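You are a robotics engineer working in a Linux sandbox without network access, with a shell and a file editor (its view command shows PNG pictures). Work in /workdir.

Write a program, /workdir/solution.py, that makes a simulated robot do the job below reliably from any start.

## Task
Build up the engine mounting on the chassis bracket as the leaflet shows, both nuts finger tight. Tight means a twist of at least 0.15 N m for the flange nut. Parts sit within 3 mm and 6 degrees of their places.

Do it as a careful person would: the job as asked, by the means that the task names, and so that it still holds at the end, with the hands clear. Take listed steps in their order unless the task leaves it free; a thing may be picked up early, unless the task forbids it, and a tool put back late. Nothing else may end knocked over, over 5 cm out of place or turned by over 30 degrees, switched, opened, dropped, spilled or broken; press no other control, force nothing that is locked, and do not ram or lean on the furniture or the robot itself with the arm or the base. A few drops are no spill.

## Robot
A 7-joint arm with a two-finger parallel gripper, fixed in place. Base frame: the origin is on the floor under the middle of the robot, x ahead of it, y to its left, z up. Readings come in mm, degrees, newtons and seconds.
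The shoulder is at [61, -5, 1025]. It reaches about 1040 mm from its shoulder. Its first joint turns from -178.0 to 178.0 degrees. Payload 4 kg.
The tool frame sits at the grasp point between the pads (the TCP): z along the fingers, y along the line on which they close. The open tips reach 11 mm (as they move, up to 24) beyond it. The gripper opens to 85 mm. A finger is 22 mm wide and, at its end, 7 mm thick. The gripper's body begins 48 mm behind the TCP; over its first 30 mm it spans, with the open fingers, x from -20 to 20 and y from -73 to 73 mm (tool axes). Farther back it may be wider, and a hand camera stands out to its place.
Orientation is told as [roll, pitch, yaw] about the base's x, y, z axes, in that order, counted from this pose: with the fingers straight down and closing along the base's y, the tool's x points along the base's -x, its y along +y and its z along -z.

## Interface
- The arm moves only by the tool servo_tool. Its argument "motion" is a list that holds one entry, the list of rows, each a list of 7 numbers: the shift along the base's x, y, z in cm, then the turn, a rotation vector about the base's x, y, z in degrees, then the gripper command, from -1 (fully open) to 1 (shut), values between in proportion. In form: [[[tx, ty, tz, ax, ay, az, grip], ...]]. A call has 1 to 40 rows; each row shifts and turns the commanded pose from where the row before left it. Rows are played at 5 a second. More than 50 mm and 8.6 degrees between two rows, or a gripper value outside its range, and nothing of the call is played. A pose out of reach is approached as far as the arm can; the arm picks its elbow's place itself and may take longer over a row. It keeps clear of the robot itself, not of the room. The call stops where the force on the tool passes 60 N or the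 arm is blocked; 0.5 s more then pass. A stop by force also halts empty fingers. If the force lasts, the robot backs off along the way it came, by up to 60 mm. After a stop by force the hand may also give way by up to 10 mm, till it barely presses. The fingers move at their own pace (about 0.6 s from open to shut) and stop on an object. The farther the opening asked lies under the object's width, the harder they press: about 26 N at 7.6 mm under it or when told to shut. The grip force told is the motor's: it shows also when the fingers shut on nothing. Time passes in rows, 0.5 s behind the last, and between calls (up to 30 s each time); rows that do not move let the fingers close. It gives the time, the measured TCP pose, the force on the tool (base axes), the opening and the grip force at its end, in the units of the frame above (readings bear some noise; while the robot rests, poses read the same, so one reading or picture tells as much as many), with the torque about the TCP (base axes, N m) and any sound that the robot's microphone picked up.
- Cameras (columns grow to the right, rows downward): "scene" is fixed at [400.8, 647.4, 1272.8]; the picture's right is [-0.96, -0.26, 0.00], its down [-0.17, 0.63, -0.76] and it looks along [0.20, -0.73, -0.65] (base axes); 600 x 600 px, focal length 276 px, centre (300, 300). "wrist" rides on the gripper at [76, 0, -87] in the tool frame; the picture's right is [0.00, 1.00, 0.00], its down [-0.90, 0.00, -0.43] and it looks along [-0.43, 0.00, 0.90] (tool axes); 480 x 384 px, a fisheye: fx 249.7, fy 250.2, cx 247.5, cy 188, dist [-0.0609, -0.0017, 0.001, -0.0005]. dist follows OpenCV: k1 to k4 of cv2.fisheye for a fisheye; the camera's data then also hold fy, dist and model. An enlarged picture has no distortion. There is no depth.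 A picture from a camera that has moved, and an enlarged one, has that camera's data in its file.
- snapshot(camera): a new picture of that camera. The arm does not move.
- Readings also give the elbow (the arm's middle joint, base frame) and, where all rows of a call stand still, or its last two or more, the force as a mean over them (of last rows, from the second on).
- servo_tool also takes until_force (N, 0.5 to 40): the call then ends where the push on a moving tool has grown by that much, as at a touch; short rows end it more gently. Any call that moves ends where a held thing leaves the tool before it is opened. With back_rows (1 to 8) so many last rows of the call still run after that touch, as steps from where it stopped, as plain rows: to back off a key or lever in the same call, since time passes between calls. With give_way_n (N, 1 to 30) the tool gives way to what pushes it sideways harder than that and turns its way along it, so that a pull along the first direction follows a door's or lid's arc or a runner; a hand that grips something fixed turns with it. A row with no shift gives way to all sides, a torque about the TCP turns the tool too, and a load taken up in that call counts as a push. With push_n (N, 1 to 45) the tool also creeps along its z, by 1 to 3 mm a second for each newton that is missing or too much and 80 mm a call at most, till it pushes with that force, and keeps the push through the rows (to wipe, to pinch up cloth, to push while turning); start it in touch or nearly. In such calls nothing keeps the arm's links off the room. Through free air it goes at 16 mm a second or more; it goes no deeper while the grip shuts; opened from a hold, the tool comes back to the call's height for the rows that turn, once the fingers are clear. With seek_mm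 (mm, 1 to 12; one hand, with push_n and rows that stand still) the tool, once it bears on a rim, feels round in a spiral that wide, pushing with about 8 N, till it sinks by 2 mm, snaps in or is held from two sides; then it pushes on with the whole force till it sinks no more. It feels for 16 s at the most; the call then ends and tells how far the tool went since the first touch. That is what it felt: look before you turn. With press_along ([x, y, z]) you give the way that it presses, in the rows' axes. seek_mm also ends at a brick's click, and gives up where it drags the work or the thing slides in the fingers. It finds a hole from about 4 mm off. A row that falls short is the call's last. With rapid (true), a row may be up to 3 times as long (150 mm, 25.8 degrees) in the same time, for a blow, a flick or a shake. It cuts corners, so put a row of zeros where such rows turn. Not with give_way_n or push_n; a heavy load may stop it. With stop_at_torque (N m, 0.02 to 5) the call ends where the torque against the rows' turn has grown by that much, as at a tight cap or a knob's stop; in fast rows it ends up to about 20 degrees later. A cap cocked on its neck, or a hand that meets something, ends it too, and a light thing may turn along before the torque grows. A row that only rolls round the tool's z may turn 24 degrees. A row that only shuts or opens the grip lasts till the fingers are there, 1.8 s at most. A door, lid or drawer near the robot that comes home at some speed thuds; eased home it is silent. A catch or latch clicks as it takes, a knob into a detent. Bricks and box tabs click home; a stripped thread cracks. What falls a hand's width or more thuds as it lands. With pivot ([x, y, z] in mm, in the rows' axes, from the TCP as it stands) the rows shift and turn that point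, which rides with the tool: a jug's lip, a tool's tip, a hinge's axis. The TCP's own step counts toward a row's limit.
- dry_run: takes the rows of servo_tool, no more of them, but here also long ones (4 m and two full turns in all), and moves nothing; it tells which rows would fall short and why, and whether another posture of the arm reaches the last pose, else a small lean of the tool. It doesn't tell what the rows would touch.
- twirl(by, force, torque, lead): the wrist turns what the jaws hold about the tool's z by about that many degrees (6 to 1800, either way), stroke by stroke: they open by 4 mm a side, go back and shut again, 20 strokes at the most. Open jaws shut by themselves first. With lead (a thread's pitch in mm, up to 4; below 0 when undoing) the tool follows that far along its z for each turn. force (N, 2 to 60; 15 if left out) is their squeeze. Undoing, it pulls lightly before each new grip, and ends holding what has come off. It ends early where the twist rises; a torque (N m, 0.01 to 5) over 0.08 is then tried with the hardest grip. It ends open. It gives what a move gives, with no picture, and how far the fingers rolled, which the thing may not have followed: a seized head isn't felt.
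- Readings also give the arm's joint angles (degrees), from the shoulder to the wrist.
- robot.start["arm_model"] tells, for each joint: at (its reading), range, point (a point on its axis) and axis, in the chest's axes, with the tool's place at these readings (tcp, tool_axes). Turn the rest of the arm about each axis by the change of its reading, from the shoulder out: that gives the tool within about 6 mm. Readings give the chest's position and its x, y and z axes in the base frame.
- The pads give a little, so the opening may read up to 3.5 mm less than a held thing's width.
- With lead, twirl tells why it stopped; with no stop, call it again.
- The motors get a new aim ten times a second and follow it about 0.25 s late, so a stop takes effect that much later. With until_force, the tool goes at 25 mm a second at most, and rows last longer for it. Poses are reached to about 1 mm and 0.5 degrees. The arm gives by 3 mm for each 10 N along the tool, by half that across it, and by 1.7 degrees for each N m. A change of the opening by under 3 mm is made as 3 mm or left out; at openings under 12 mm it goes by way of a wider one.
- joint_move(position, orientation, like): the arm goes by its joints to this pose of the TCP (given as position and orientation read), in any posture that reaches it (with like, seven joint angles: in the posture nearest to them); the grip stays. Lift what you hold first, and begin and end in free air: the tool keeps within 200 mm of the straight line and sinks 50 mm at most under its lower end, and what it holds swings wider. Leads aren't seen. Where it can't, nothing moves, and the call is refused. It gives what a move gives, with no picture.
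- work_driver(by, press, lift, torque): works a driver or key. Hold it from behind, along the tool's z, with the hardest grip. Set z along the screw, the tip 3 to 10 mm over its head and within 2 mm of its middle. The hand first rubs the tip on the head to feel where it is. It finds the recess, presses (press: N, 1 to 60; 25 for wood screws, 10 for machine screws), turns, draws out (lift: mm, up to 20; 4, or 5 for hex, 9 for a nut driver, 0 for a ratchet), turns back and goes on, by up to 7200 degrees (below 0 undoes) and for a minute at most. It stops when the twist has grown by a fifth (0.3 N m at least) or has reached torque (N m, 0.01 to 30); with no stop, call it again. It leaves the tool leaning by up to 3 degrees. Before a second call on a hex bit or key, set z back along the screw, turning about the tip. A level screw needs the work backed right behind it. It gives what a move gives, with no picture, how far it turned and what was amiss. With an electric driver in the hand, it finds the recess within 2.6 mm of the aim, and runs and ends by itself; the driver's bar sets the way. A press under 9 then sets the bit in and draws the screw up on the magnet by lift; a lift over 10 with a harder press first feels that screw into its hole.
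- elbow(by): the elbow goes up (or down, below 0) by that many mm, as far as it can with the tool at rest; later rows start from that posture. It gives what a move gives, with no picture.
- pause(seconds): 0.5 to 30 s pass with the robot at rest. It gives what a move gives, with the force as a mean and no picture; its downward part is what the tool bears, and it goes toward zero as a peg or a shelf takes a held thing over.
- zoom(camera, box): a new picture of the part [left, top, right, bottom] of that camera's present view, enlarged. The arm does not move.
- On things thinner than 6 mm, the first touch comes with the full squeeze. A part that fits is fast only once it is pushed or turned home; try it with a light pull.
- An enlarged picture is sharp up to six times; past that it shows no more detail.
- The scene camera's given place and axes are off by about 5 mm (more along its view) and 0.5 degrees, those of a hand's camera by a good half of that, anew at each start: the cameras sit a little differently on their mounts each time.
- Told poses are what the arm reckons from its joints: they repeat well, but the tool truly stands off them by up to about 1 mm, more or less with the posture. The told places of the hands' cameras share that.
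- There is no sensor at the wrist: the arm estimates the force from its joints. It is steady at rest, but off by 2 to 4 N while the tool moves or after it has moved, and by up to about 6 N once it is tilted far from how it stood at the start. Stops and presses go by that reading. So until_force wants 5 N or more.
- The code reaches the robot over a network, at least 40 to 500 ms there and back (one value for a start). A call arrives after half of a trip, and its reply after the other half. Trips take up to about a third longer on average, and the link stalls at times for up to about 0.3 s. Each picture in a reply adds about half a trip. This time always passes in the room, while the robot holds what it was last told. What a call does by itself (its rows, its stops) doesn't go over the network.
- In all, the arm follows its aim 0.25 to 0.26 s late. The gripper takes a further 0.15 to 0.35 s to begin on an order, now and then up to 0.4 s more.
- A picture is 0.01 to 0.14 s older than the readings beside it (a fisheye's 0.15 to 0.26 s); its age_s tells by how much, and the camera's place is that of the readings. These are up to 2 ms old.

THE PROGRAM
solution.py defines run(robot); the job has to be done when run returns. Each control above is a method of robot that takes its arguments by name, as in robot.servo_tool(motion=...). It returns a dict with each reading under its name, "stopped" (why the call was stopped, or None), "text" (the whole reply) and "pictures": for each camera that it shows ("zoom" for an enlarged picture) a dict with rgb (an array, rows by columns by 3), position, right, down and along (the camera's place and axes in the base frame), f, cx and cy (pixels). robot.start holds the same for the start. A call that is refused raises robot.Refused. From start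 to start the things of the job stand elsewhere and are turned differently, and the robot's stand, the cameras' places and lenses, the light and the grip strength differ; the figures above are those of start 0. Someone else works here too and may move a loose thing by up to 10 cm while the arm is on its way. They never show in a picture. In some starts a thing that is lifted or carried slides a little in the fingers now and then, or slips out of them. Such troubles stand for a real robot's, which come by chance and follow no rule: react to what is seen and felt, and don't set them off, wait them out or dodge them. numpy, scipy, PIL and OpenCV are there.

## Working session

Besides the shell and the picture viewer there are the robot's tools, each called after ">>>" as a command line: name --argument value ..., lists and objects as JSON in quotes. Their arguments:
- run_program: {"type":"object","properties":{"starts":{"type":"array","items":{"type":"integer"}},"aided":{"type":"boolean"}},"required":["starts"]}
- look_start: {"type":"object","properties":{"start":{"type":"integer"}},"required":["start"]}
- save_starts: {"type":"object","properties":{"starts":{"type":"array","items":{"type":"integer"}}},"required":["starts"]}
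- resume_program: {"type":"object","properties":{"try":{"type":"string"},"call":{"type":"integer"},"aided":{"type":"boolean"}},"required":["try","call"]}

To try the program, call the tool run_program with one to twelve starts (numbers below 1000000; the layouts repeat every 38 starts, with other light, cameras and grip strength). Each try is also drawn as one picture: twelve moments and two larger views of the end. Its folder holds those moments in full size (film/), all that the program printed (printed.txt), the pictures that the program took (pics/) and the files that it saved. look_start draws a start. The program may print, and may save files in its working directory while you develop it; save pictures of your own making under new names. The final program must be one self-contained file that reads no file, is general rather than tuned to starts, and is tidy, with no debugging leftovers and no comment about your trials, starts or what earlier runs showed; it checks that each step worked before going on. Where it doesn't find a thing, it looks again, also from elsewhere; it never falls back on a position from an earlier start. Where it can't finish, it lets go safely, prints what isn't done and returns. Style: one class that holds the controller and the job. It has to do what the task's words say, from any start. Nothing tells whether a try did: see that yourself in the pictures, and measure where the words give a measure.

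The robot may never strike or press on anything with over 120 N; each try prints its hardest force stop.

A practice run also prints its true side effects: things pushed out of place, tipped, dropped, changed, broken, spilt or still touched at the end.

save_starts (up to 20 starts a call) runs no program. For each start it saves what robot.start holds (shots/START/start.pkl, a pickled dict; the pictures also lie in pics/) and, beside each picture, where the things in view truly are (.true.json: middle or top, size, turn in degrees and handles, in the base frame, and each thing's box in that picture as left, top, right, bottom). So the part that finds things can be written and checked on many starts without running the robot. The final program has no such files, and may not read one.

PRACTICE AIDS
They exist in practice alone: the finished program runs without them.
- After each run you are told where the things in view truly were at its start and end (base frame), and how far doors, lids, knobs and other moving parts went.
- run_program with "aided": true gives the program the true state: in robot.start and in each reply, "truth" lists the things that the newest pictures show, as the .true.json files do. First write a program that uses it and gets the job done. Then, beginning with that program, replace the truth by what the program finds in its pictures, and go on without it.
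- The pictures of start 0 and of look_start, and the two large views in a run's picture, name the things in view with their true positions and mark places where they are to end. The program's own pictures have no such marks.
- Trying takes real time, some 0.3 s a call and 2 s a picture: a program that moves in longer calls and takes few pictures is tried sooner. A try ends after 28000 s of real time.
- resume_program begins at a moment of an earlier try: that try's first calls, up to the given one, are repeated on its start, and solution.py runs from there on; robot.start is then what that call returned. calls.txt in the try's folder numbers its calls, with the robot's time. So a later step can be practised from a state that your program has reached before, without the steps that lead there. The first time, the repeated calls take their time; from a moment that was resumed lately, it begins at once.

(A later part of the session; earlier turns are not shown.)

>>> run_program --starts '[0,1,2,3,4,5,6,11,12,14,15,19]'

```text
start 0: the program ran to its end; ended at 79 s after 60 calls; force stops 0; side effects: none; picture: runs/010_start0/film.png
truly, at the start (base frame, mm): 
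truly, at the end (base frame, mm): 
sweep True [ 386. -146. 1075.] -19 18.0 [3.4, -7.7, 25.4, 110.5, 2.9, 58.5, 2.0] None
sweep True [ 403.  -99. 1075.] -19 18.0 [6.1, -7.2, 18.3, 110.3, 5.3, 58.7, -8.9] None
bracket 0 666 716.9185005182896 4 [648.93943541  22.87421857] 0.6340892314910889 136.0 [548.93943541 204.87421857]
sweep True [631.   9. 991.] 46 8 [3.6, 34.1, 10.8, 70.4, -12.8, 71.5, 54.9] None
sweep True [595.  44. 991.] 46 8 [7.8, 29.1, 10.4, 78.8, -11.7, 67.6, 51.2] None
sweep True [523. 114. 991.] 46 8 [17.2, 20.7, 9.0, 92.2, -9.1, 61.3, 41.1] None
sweep True [487. 148. 991.] 46 8 [22.4, 17.4, 7.8, 97.0, -7.5, 59.2, 34.5] None
sweep True [415. 218. 991.] 46 8 [33.4, 12.5, 4.4, 103.7, -3.9, 56.4, 18.8] None
sweep True [379. 253. 991.] 46 8 [39.2, 11.2, 2.1, 105.3, -2.0, 55.7, 9.8] None
sweep True [493. 227. 974.] 46 30 [12.7, 13.5, -8.3, 114.4, -23.8, 27.0, 44.8] None
sweep True [457. 261. 974.] 46 30 [21.5, 11.2, -7.0, 117.5, -18.7, 24.0, 33.4] None
sweep True [673.  53. 974.] 46 30 [-11.1, 32.7, -7.4, 83.7, -26.2, 47.5, 66.8] None
sweep True [637.  88. 974.] 46 30 [-8.5, 28.1, -8.4, 91.8, -26.7, 42.7, 64.9] None
sweep True [549. 204. 871.] 136 0 [12.9, 40.4, -16.8, 83.5, 12.8, 57.9, 103.3] None
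sweep True [549. 205. 871.] -44 0 [35.9, 40.1, 22.5, 84.5, -16.9, 58.8, -53.3] None

start 1: the program ran to its end; ended at 76 s after 60 calls; force stops 0; side effects: none; picture: runs/010_start1/film.png
truly, at the start (base frame, mm): 
truly, at the end (base frame, mm): 
sweep True [ 212.  321. 1042.] 70 18.0 [62.1, -5.0, -0.5, 115.1, -2.8, 51.9, 8.6] None
sweep True [ 165.  338. 1042.] 70 18.0 [65.4, -5.0, -7.6, 115.1, 0.6, 51.8, -3.5] None
bracket 0 1358 714.096382251887 6 [448.57600845 348.31838574] 0.631133496761322 136.0 [482.57600845 276.31838574]
sweep True [565.  81. 988.] 46 8 [24.6, 27.0, 29.2, 85.7, -20.6, 66.0, 55.0] None
sweep True [529. 116. 988.] 46 8 [31.9, 23.2, 30.8, 91.8, -19.2, 63.1, 50.1] None
sweep True [457. 185. 988.] 46 8 [44.8, 16.4, 29.0, 100.8, -13.9, 58.3, 35.3] None
sweep True [421. 220. 988.] 46 8 [51.4, 14.0, 27.5, 103.7, -11.1, 56.7, 26.5] None
sweep True [349. 289. 988.] 46 8 [63.7, 11.7, 23.1, 106.1, -6.4, 55.1, 7.9] None
sweep True [313. 324. 988.] 46 8 [72.3, 12.1, 24.1, 105.7, -5.5, 55.1, -0.2] None
sweep True [427. 298. 971.] 46 30 [48.3, 10.3, 14.9, 119.3, -22.0, 22.8, 29.6] None
sweep True [391. 333. 971.] 46 30 [60.1, 9.8, 18.0, 120.2, -12.3, 21.0, 12.9] None
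sweep True [607. 124. 971.] 46 30 [10.3, 24.6, 12.3, 98.3, -40.1, 42.8, 72.2] None
sweep True [571. 159. 971.] 46 30 [15.3, 20.6, 11.5, 104.6, -39.1, 38.0, 68.1] None
sweep True [483. 276. 868.] 136 0 [33.5, 36.5, 0.6, 89.7, -0.3, 53.7, 103.0] None
sweep True [482. 276. 868.] -44 0 [57.1, 40.8, 40.2, 90.9, -29.5, 59.2, -52.3] None

start 2: the program ran to its end; ended at 63 s after 68 calls; force stops 0; side effects: none; picture: runs/010_start2/film.png
truly, at the start (base frame, mm): 
truly, at the end (base frame, mm): 
sweep True [ 390.  125. 1062.] 26 18.0 [-7.0, -6.0, -22.6, 111.3, -6.5, 56.7, 12.7] None
sweep True [ 368.  170. 1062.] 26 18.0 [-3.6, -6.4, -29.2, 111.3, -3.8, 56.4, 1.4] None
bracket 0 1104 725.0992846129502 5 [ 611.3382739  -114.61246621] 0.4621643126010895 88.0 [ 579.3382739  -188.61246621]
sweep True [ 473. -113. 1062.] -11 18.0 [-21.6, 4.2, -4.9, 101.9, -1.9, 55.9, 6.6] None
sweep True [ 483.  -64. 1062.] -11 18.0 [-15.9, 4.2, -8.3, 102.0, 1.8, 55.8, -4.0] None
bracket 1 1096 714.4400421784128 8 [ 588.9428722  -220.35725422] 0.5899775624275208 90.0 [ 584.9428722  -194.35725422]
sweep True [ 502. -390.  988.] 0 8 [-45.5, 36.5, -1.6, 66.0, -5.1, 71.8, 45.6] None
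sweep True [ 502. -340.  988.] 0 8 [-41.9, 31.7, -1.9, 74.5, -4.7, 67.7, 41.9] None
sweep True [ 502. -240.  988.] 0 8 [-33.2, 24.1, -2.7, 87.1, -3.5, 61.9, 32.3] None
sweep True [ 502. -190.  988.] 0 8 [-28.2, 21.1, -3.4, 91.9, -2.7, 59.8, 26.3] None
sweep True [502. -90. 988.] 0 8 [-17.1, 17.0, -5.3, 97.9, -0.3, 57.2, 12.3] None
sweep True [502. -40. 988.] 0 8 [-11.0, 16.0, -6.4, 99.3, 1.2, 56.7, 4.4] None
sweep True [ 562. -140.  972.] 0 30 [-31.7, 17.4, -11.9, 109.3, -15.7, 26.5, 33.7] None
sweep True [562. -90. 972.] 0 30 [-22.1, 15.4, -9.0, 112.1, -11.4, 24.1, 23.4] None
sweep True [ 562. -390.  972.] 0 30 [-57.3, 35.4, -14.9, 80.1, -18.0, 45.8, 57.1] None
sweep True [ 562. -340.  972.] 0 30 [-54.5, 30.9, -15.4, 88.1, -18.5, 40.9, 54.6] None
sweep True [ 585. -194.  868.] 90 0 [-32.6, 45.3, -22.9, 75.7, 17.9, 62.6, 97.7] None
sweep True [ 584. -194.  868.] -90 0 [-10.8, 43.1, 17.3, 77.2, -13.0, 61.6, -59.9] None

start 3: the program ran to its end; ended at 79 s after 60 calls; force stops 0; side effects: none; picture: runs/010_start3/film.png
truly, at the start (base frame, mm): 
truly, at the end (base frame, mm): 
sweep True [ 308.  254. 1045.] 51 18.0 [45.2, -5.0, 1.3, 114.6, -2.4, 52.5, 7.7] None
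sweep True [ 269.  286. 1045.] 51 18.0 [48.7, -5.0, -5.6, 114.5, 0.9, 52.4, -4.4] None
bracket 0 1416 722.4497343470989 8 [545.91412906 204.56926882] 0.6180448532104492 134.0 [549.91412906 200.56926882]
sweep True [625.   3. 996.] 44 8 [9.5, 33.9, 22.8, 71.2, -19.8, 73.1, 58.5] None
sweep True [590.  39. 996.] 44 8 [14.7, 28.9, 22.5, 79.5, -18.0, 69.0, 54.8] None
sweep True [521. 110. 996.] 44 8 [27.2, 20.8, 23.4, 92.1, -14.8, 63.0, 44.6] None
sweep True [486. 146. 996.] 44 8 [33.1, 17.4, 22.3, 96.7, -12.5, 60.8, 37.6] None
sweep True [417. 218. 996.] 44 8 [45.3, 12.6, 18.8, 102.9, -7.6, 57.7, 20.7] None
sweep True [382. 254. 996.] 44 8 [51.2, 11.4, 16.5, 104.3, -5.4, 56.9, 11.5] None
sweep True [495. 224. 980.] 44 30 [25.9, 12.6, 7.2, 114.1, -29.2, 28.9, 47.4] None
sweep True [460. 260. 980.] 44 30 [34.6, 10.5, 7.9, 116.9, -23.0, 25.6, 35.2] None
sweep True [669.  45. 980.] 44 30 [-2.8, 31.2, 7.0, 84.8, -35.8, 50.5, 72.1] None
sweep True [634.  81. 980.] 44 30 [1.9, 26.6, 7.7, 92.7, -36.6, 45.9, 70.8] None
sweep True [550. 200. 876.] 134 0 [20.8, 38.8, -2.5, 83.3, 1.9, 58.0, 110.1] None
sweep True [550. 201. 876.] -46 0 [43.1, 41.8, 36.1, 84.7, -26.6, 62.0, -47.2] None

start 4: the program ran to its end; ended at 90 s after 76 calls; force stops 0; side effects: none; picture: runs/010_start4/film.png
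truly, at the start (base frame, mm): 
truly, at the end (base frame, mm): 
sweep True [ 394.  114. 1028.] 24 18.0 [-5.0, -4.3, -19.6, 116.7, -5.8, 49.6, 11.8] None
sweep True [ 374.  160. 1028.] 24 18.0 [-1.0, -4.5, -26.2, 116.7, -2.2, 49.3, -0.6] None
bracket 0 733 726.4322199960642 4 [467.73338282 473.63174825] 0.4911075234413147 0.0 [245.73338282 481.63174825]
sweep True [ 399.  354. 1028.] 50 18.0 [17.6, 17.4, -36.5, 95.7, 13.6, 52.8, -8.3] None
sweep True [ 361.  387. 1028.] 50 18.0 [25.1, 17.3, -36.3, 95.8, 16.2, 53.2, -16.8] None
bracket 1 1048 721.0624096637207 5 [387.39052892 505.38928294] 0.5046295523643494 0.0 [243.39052892 485.38928294]
sweep True [ 358.  414. 1028.] 57 18.0 [25.8, 20.5, -38.3, 92.3, 16.8, 54.1, -10.6] None
sweep True [ 316.  441. 1028.] 57 18.0 [33.1, 20.4, -37.7, 92.3, 18.9, 54.6, -18.3] None
bracket 2 1111 719.2843770207198 5 [387.2961109  506.02652725] 0.5590124130249023 0.0 [243.2961109  486.02652725]
sweep True [438. 403. 993.] 90 8 [20.1, 38.2, -44.6, 73.1, 22.6, 71.8, 27.7] None
sweep True [388. 403. 993.] 90 8 [21.0, 33.7, -45.5, 80.9, 21.0, 68.1, 23.4] None
sweep True [288. 403. 993.] 90 8 [25.5, 25.8, -47.2, 92.8, 17.9, 62.5, 14.1] None
sweep True [238. 403. 993.] 90 8 [28.0, 23.1, -49.8, 97.2, 17.7, 60.7, 8.0] None
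sweep True [138. 403. 993.] 90 8 [38.2, 18.3, -51.0, 102.9, 16.2, 58.4, -4.5] None
sweep True [ 88. 403. 993.] 90 8 [45.2, 17.3, -51.3, 103.9, 16.6, 58.2, -12.2] None
sweep True [188. 463. 976.] 90 30 [26.0, 18.8, -52.2, 114.7, 15.5, 25.1, 5.0] None
sweep True [138. 463. 976.] 90 30 [35.6, 15.4, -48.5, 117.1, 17.0, 23.7, -3.7] None
sweep True [438. 463. 976.] 90 30 [7.8, 41.3, -55.7, 86.5, 20.2, 43.9, 30.2] None
sweep True [388. 463. 976.] 90 30 [8.8, 36.6, -55.9, 94.0, 19.1, 39.0, 26.0] None
sweep True [243. 486. 873.] 180 0 [38.2, 52.8, -60.6, 84.5, 47.3, 70.6, 75.0] None
sweep True [243. 486. 873.] 0 0 [56.9, 39.8, -20.6, 85.1, 15.1, 57.9, -80.9] None

start 5: the program ran to its end; ended at 65 s after 60 calls; force stops 0; side effects: none; picture: runs/010_start5/film.png
truly, at the start (base frame, mm): 
truly, at the end (base frame, mm): 
sweep True [ 411.   26. 1026.] 9 18.0 [-28.5, -4.2, -27.6, 117.0, -7.0, 49.0, 13.9] None
sweep True [ 403.   76. 1026.] 9 18.0 [-24.5, -4.6, -33.9, 117.1, -3.6, 48.6, 1.7] None
bracket 0 734 720.9028547913299 6 [534.23863372 212.65613029] 0.5586095452308655 136.0 [586.23863372 240.65613029]
sweep True [668.  45. 995.] 46 8 [-13.9, 43.5, -34.1, 58.8, 18.4, 76.6, 31.6] None
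sweep True [632.  80. 995.] 46 8 [-12.8, 38.8, -34.8, 67.7, 17.3, 72.4, 27.6] None
sweep True [561. 149. 995.] 46 8 [-9.0, 31.3, -37.5, 81.4, 16.5, 65.9, 17.3] None
sweep True [525. 184. 995.] 46 8 [-5.6, 28.1, -38.0, 86.5, 15.8, 63.6, 12.2] None
sweep True [453. 253. 995.] 46 8 [3.9, 23.3, -38.7, 93.5, 15.1, 60.5, 0.4] None
sweep True [417. 288. 995.] 46 8 [9.8, 22.0, -38.9, 95.2, 15.5, 59.8, -6.4] None
sweep True [531. 262. 978.] 46 30 [-8.5, 24.4, -42.3, 104.8, 14.3, 28.5, 8.4] None
sweep True [495. 297. 978.] 46 30 [-0.3, 21.3, -39.1, 107.9, 15.7, 26.5, 0.6] None
sweep True [711.  89. 978.] 46 30 [-25.9, 44.9, -46.7, 73.8, 15.6, 48.4, 33.9] None
sweep True [675. 123. 978.] 46 30 [-24.7, 40.4, -46.5, 82.1, 14.9, 43.2, 29.7] None
sweep True [587. 240. 875.] 136 0 [1.5, 55.0, -51.1, 70.1, 41.7, 73.3, 84.7] None
sweep True [586. 241. 875.] -44 0 [17.1, 45.8, -14.3, 71.4, 11.5, 64.1, -76.1] None

start 6: the program ran to its end; ended at 59 s after 60 calls; force stops 0; side effects: none; picture: runs/010_start6/film.png
truly, at the start (base frame, mm): 
truly, at the end (base frame, mm): 
sweep True [ 361. -192. 1080.] -28 18.0 [-10.4, -7.3, 21.0, 109.2, 1.6, 59.7, 3.5] None
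sweep True [ 385. -148. 1080.] -28 18.0 [-7.3, -6.9, 14.2, 109.1, 4.1, 59.8, -7.4] None
bracket 0 329 726.6431613188613 6 [677.26530775  90.66476969] 0.5512266755104065 134.0 [589.26530775 166.66476969]
sweep True [ 665.  -31. 1001.] 44 8 [-5.2, 38.9, 2.1, 59.2, -7.6, 77.0, 52.1] None
sweep True [ 630.    5. 1001.] 44 8 [-1.8, 33.3, 1.7, 69.3, -7.0, 72.1, 49.0] None
sweep True [ 560.   77. 1001.] 44 8 [5.9, 24.2, 0.5, 84.4, -5.6, 65.3, 40.5] None
sweep True [ 526.  113. 1001.] 44 8 [10.3, 20.5, -0.5, 90.1, -4.6, 62.8, 35.1] None
sweep True [ 456.  184. 1001.] 44 8 [20.4, 14.8, -3.2, 98.4, -2.2, 59.5, 21.5] None
sweep True [ 421.  220. 1001.] 44 8 [25.9, 13.0, -5.1, 101.0, -0.7, 58.4, 13.5] None
sweep True [535. 191. 984.] 44 30 [4.9, 15.9, -9.8, 108.7, -23.6, 31.4, 47.7] None
sweep True [500. 227. 984.] 44 30 [11.9, 13.1, -9.4, 112.7, -20.3, 28.1, 39.0] None
sweep True [708.  11. 984.] 44 30 [-14.9, 36.8, -8.1, 74.0, -23.9, 53.1, 64.7] None
sweep True [673.  47. 984.] 44 30 [-12.7, 31.8, -9.1, 83.2, -24.3, 47.8, 63.3] None
sweep True [589. 166. 880.] 134 0 [8.3, 42.5, -16.7, 77.1, 12.7, 62.3, 107.3] None
sweep True [589. 167. 880.] -46 0 [29.2, 41.9, 21.3, 78.2, -16.0, 62.7, -51.6] None

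start 11: the program crashed; ended at 54 s after 64 calls; force stops 0; side effects: none; picture: runs/010_start11/film.png
truly, at the start (base frame, mm): 
truly, at the end (base frame, mm): 
ep True [ 391. -391. 1033.] -46 18.0 [-68.6, 18.4, -24.4, 91.6, 9.4, 53.9, -4.4] None
sweep True [ 427. -357. 1033.] -46 18.0 [-61.6, 18.3, -24.1, 91.6, 11.8, 54.2, -12.3] None
bracket 1 708 718.5732304459332 3 [ 521.71290364 -495.49941043] 0.4267634451389313 90.0 [ 483.71290364 -243.49941043]
sweep True [ 390. -392. 1033.] -47 18.0 [-68.1, 18.3, -23.4, 91.5, 8.9, 53.9, -3.9] None
sweep True [ 426. -358. 1033.] -47 18.0 [-61.1, 18.2, -23.2, 91.7, 11.3, 54.1, -11.8] None
bracket 2 688 718.069485567967 3 [ 522.19878135 -495.43956343] 0.41995108127593994 90.0 [ 484.19878135 -243.43956343]
sweep True [ 390. -392. 1033.] -47 18.0 [-69.2, 18.4, -25.0, 91.5, 9.7, 54.0, -4.5] None
sweep True [ 426. -358. 1033.] -47 18.0 [-62.1, 18.3, -24.8, 91.7, 12.1, 54.2, -12.4] None
bracket 3 658 719.0464428337194 3 [ 521.95850241 -495.21659308] 0.4102064073085785 90.0 [ 483.95850241 -243.21659308]
sweep True [ 390. -392. 1033.] -47 18.0 [-68.5, 18.3, -24.1, 91.6, 9.2, 53.9, -4.1] None
sweep True [ 426. -358. 1033.] -47 18.0 [-61.5, 18.2, -23.9, 91.7, 11.7, 54.1, -12.1] None
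bracket 4 678 717.2664615643216 3 [ 521.94571194 -495.22868856] 0.42549294233322144 90.0 [ 483.94571194 -243.22868856]
sweep True [ 390. -392. 1033.] -47 18.0 [-67.9, 18.2, -23.2, 91.5, 8.8, 53.9, -3.8] None
sweep True [ 426. -358. 1033.] -47 18.0 [-62.4, 18.4, -25.2, 91.6, 12.3, 54.3, -12.6] None
bracket 5 681 718.8793457829415 3 [ 522.41136754 -495.23865042] 0.4140966832637787 90.0 [ 712.41136754 -473.23865042]
sweep True [ 390. -392. 1033.] -47 18.0 [-68.8, 18.4, -24.5, 91.4, 9.4, 54.0, -4.3] None
sweep True [ 426. -357. 1033.] -47 18.0 [-61.8, 18.2, -24.3, 91.7, 11.8, 54.2, -12.2] None
bracket 6 669 718.6585881496835 3 [ 522.60961229 -495.05110181] 0.4107721745967865 90.0 [ 714.60961229 -473.05110181]
sweep True [ 390. -392. 1033.] -47 18.0 [-68.1, 18.3, -23.6, 91.5, 9.0, 53.9, -4.1] None
sweep True [ 427. -357. 1033.] -47 18.0 [-61.2, 18.0, -23.4, 91.8, 11.4, 54.1, -11.9] None
bracket 7 660 722.4441760363443 3 [ 520.8679831  -494.89663339] 0.412309467792511 90.0 [ 710.8679831  -472.89663339]
Traceback (most recent call last):
  File "solution.py", line 269, in run
    f.find_bracket()
    ~~~~~~~~~~~~~~^^
  File "solution.py", line 264, in find_bracket
    raise RuntimeError
RuntimeError

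start 12: the program ran to its end; ended at 78 s after 60 calls; force stops 0; side effects: none; picture: runs/010_start12/film.png
truly, at the start (base frame, mm): 
truly, at the end (base frame, mm): 
sweep True [ 306.  256. 1058.] 51 18.0 [42.0, -5.6, -1.9, 112.5, -2.8, 55.2, 8.5] None
sweep True [ 267.  287. 1058.] 51 18.0 [45.3, -5.6, -8.8, 112.4, 0.3, 55.1, -3.2] None
bracket 0 1237 719.5966347218989 7 [619.96150345 158.0054174 ] 0.5667853355407715 134.0 [621.96150345 206.0054174 ]
sweep True [697.   8. 994.] 44 8 [4.5, 44.5, 17.2, 51.1, -18.5, 81.0, 53.5] None
sweep True [663.  44. 994.] 44 8 [10.4, 39.0, 19.1, 62.0, -18.5, 75.8, 52.0] None
sweep True [593. 116. 994.] 44 8 [20.6, 30.1, 18.6, 77.7, -15.6, 67.9, 44.3] None
sweep True [559. 152. 994.] 44 8 [26.1, 26.5, 18.2, 83.4, -13.9, 65.1, 39.0] None
sweep True [489. 224. 994.] 44 8 [37.5, 21.2, 16.7, 91.6, -10.4, 60.9, 26.1] None
sweep True [454. 260. 994.] 44 8 [43.4, 19.5, 15.6, 94.0, -8.5, 59.7, 18.8] None
sweep True [567. 230. 977.] 44 30 [23.4, 21.1, 8.6, 102.7, -31.2, 33.2, 50.5] None
sweep True [533. 266. 977.] 44 30 [30.9, 18.7, 9.6, 106.1, -27.8, 29.9, 42.4] None
sweep True [741.  50. 977.] 44 30 [-1.4, 40.6, 8.9, 68.2, -35.0, 56.4, 66.9] None
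sweep True [706.  86. 977.] 44 30 [2.3, 35.6, 8.1, 77.6, -34.7, 50.9, 65.9] None
sweep True [622. 206. 873.] 134 0 [20.6, 47.6, 1.1, 66.4, -0.7, 66.2, 114.4] None
sweep True [622. 206. 873.] -46 0 [37.6, 50.9, 37.7, 67.6, -30.2, 70.7, -46.8] None

start 14: the program ran to its end; ended at 53 s after 60 calls; force stops 0; side effects: none; picture: runs/010_start14/film.png
truly, at the start (base frame, mm): 
truly, at the end (base frame, mm): 
sweep True [ 216.  319. 1041.] 69 18.0 [66.8, -5.1, 4.3, 115.4, -1.9, 51.7, 7.1] None
sweep True [ 169.  337. 1041.] 69 18.0 [70.0, -5.0, -2.9, 115.3, 1.4, 51.6, -5.0] None
bracket 0 762 719.0192539218731 5 [399.16204443 387.97318026] 0.5552686452865601 136.0 [479.16204443 271.97318026]
sweep True [561.  77. 993.] 46 8 [27.8, 27.2, 34.9, 85.7, -23.1, 67.9, 57.3] None
sweep True [525. 111. 993.] 46 8 [35.3, 23.2, 36.2, 91.9, -21.2, 64.8, 52.3] None
sweep True [453. 181. 993.] 46 8 [49.0, 16.2, 34.7, 100.9, -15.4, 59.6, 37.1] None
sweep True [417. 215. 993.] 46 8 [55.8, 13.6, 33.1, 103.9, -12.5, 57.9, 28.0] None
sweep True [345. 285. 993.] 46 8 [71.0, 11.3, 31.8, 106.4, -8.3, 56.4, 9.9] None
sweep True [309. 320. 993.] 46 8 [76.8, 11.4, 29.2, 105.9, -6.5, 56.2, 0.7] None
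sweep True [423. 294. 976.] 46 30 [54.0, 9.3, 21.7, 119.7, -24.6, 24.2, 32.6] None
sweep True [387. 329. 976.] 46 30 [65.1, 8.8, 23.7, 120.5, -14.6, 22.2, 15.6] None
sweep True [603. 120. 976.] 46 30 [6.2, 23.8, 7.3, 98.2, -36.9, 42.6, 70.2] None
sweep True [567. 155. 976.] 46 30 [11.1, 19.6, 6.5, 104.6, -35.9, 37.8, 65.9] None
sweep True [479. 271. 873.] 136 0 [30.4, 35.7, -3.9, 90.3, 2.7, 54.1, 100.9] None
sweep True [479. 273. 873.] -44 0 [54.9, 38.9, 35.9, 91.2, -25.5, 58.4, -55.6] None

start 15: the program ran to its end; ended at 64 s after 60 calls; force stops 0; side effects: none; picture: runs/010_start15/film.png
truly, at the start (base frame, mm): 
truly, at the end (base frame, mm): 
sweep True [ 405.   66. 1123.] 16 18.0 [-39.6, -9.8, -39.0, 101.7, -11.5, 68.6, 18.1] None
sweep True [ 392.  114. 1123.] 16 18.0 [-37.3, -11.3, -45.1, 101.7, -10.7, 68.4, 9.5] None
bracket 0 603 723.7019381582743 7 [490.66850148 251.29523866] 0.5820330381393433 136.0 [554.66850148 273.29523866]
sweep True [637.  78. 998.] 46 8 [-16.5, 41.6, -44.4, 66.5, 24.7, 74.6, 22.8] None
sweep True [601. 112. 998.] 46 8 [-15.7, 38.0, -46.4, 74.0, 24.4, 71.2, 17.2] None
sweep True [529. 182. 998.] 46 8 [-10.5, 30.9, -47.3, 85.5, 22.0, 65.6, 7.1] None
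sweep True [493. 217. 998.] 46 8 [-6.3, 28.2, -47.5, 89.4, 21.2, 63.8, 1.6] None
sweep True [421. 286. 998.] 46 8 [3.7, 24.8, -48.8, 94.3, 21.3, 61.8, -11.5] None
sweep True [385. 321. 998.] 46 8 [10.6, 24.2, -48.3, 95.0, 21.7, 61.7, -18.4] None
sweep True [499. 295. 981.] 46 30 [-7.0, 24.1, -49.0, 107.0, 26.2, 28.5, -8.3] None
sweep True [463. 330. 981.] 46 30 [2.3, 21.4, -44.9, 109.2, 27.9, 27.3, -16.7] None
sweep True [679. 121. 981.] 46 30 [-28.5, 44.1, -55.8, 81.2, 25.5, 45.6, 22.3] None
sweep True [643. 156. 981.] 46 30 [-26.6, 39.7, -55.2, 88.3, 24.9, 40.9, 17.3] None
sweep True [555. 273. 877.] 136 0 [1.9, 57.4, -60.9, 73.3, 49.2, 76.3, 74.6] None
sweep True [554. 273. 877.] -44 0 [16.6, 45.4, -23.7, 74.3, 18.5, 64.0, -85.7] None

start 19: the program ran to its end; ended at 63 s after 60 calls; force stops 0; side effects: none; picture: runs/010_start19/film.png
truly, at the start (base frame, mm): 
truly, at the end (base frame, mm): 
sweep True [ 284. -276. 1069.] -46 18.0 [-52.7, -6.1, 0.3, 110.8, -2.6, 57.4, 8.0] None
sweep True [ 320. -241. 1069.] -46 18.0 [-48.9, -6.1, -6.2, 110.8, 0.4, 57.3, -3.6] None
bracket 0 745 717.9543757810584 5 [ 488.76411048 -298.06178411] 0.6478186845779419 90.0 [ 482.76411048 -148.06178411]
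sweep True [ 399. -343.  992.] 0 8 [-55.7, 22.9, -9.3, 89.0, -2.5, 63.1, 48.4] None
sweep True [ 399. -293.  992.] 0 8 [-52.3, 18.2, -10.1, 95.8, -2.6, 60.4, 44.1] None
sweep True [ 399. -193.  992.] 0 8 [-43.9, 10.5, -12.7, 106.5, -2.2, 56.5, 32.8] None
sweep True [ 399. -143.  992.] 0 8 [-39.0, 7.5, -14.8, 110.1, -1.7, 55.4, 25.4] None
sweep True [399. -43. 992.] 0 8 [-28.1, 3.8, -20.8, 114.4, 0.4, 54.2, 7.3] None
sweep True [399.   7. 992.] 0 8 [-22.1, 3.4, -24.5, 114.7, 2.1, 54.2, -3.3] None
sweep True [460. -93. 975.] 0 30 [-46.8, 4.2, -27.4, 126.2, -20.4, 23.2, 36.9] None
sweep True [460. -43. 975.] 0 30 [-38.5, 2.1, -28.9, 128.5, -11.6, 20.2, 19.6] None
sweep True [ 460. -343.  975.] 0 30 [-74.2, 24.8, -27.4, 100.7, -19.2, 38.9, 63.9] None
sweep True [ 460. -293.  975.] 0 30 [-72.5, 20.1, -29.0, 107.7, -21.2, 35.1, 62.1] None
sweep True [ 483. -148.  872.] 90 0 [-42.4, 35.2, -34.9, 100.1, 24.5, 52.5, 87.0] None
sweep True [ 483. -148.  872.] -90 0 [-18.3, 30.1, 1.5, 101.2, -0.8, 48.6, -69.7] None
```

```bash
cd /workdir; df -h . | tail -1; grep -h bracket runs/010*/printed.txt
```

```text
/dev/vda        252G  2.4G   79G   3% /
bracket 0 666 716.9185005182896 4 [648.93943541  22.87421857] 0.6340892314910889 136.0 [548.93943541 204.87421857]
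bracket 0 1358 714.096382251887 6 [448.57600845 348.31838574] 0.631133496761322 136.0 [482.57600845 276.31838574]
bracket 0 566 715.767866316894 3 [ 525.31267783 -497.00280417] 0.41810792684555054 90.0 [ 489.31267783 -247.00280417]
bracket 1 708 718.5732304459332 3 [ 521.71290364 -495.49941043] 0.4267634451389313 90.0 [ 483.71290364 -243.49941043]
bracket 2 688 718.069485567967 3 [ 522.19878135 -495.43956343] 0.41995108127593994 90.0 [ 484.19878135 -243.43956343]
bracket 3 658 719.0464428337194 3 [ 521.95850241 -495.21659308] 0.4102064073085785 90.0 [ 483.95850241 -243.21659308]
bracket 4 678 717.2664615643216 3 [ 521.94571194 -495.22868856] 0.42549294233322144 90.0 [ 483.94571194 -243.22868856]
bracket 5 681 718.8793457829415 3 [ 522.41136754 -495.23865042] 0.4140966832637787 90.0 [ 712.41136754 -473.23865042]
bracket 6 669 718.6585881496835 3 [ 522.60961229 -495.05110181] 0.4107721745967865 90.0 [ 714.60961229 -473.05110181]
bracket 7 660 722.4441760363443 3 [ 520.8679831  -494.89663339] 0.412309467792511 90.0 [ 710.8679831  -472.89663339]
    f.find_bracket()
  File "solution.py", line 264, in find_bracket
bracket 0 1237 719.5966347218989 7 [619.96150345 158.0054174 ] 0.5667853355407715 134.0 [621.96150345 206.0054174 ]
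bracket 0 762 719.0192539218731 5 [399.16204443 387.97318026] 0.5552686452865601 136.0 [479.16204443 271.97318026]
bracket 0 603 723.7019381582743 7 [490.66850148 251.29523866] 0.5820330381393433 136.0 [554.66850148 273.29523866]
bracket 0 745 717.9543757810584 5 [ 488.76411048 -298.06178411] 0.6478186845779419 90.0 [ 482.76411048 -148.06178411]
bracket 0 1104 725.0992846129502 5 [ 611.3382739  -114.61246621] 0.4621643126010895 88.0 [ 579.3382739  -188.61246621]
bracket 1 1096 714.4400421784128 8 [ 588.9428722  -220.35725422] 0.5899775624275208 90.0 [ 584.9428722  -194.35725422]
bracket 0 1416 722.4497343470989 8 [545.91412906 204.56926882] 0.6180448532104492 134.0 [549.91412906 200.56926882]
bracket 0 733 726.4322199960642 4 [467.73338282 473.63174825] 0.4911075234413147 0.0 [245.73338282 481.63174825]
bracket 1 1048 721.0624096637207 5 [387.39052892 505.38928294] 0.5046295523643494 0.0 [243.39052892 485.38928294]
bracket 2 1111 719.2843770207198 5 [387.2961109  506.02652725] 0.5590124130249023 0.0 [243.2961109  486.02652725]
bracket 0 734 720.9028547913299 6 [534.23863372 212.65613029] 0.5586095452308655 136.0 [586.23863372 240.65613029]
bracket 0 329 726.6431613188613 6 [677.26530775  90.66476969] 0.5512266755104065 134.0 [589.26530775 166.66476969]
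```

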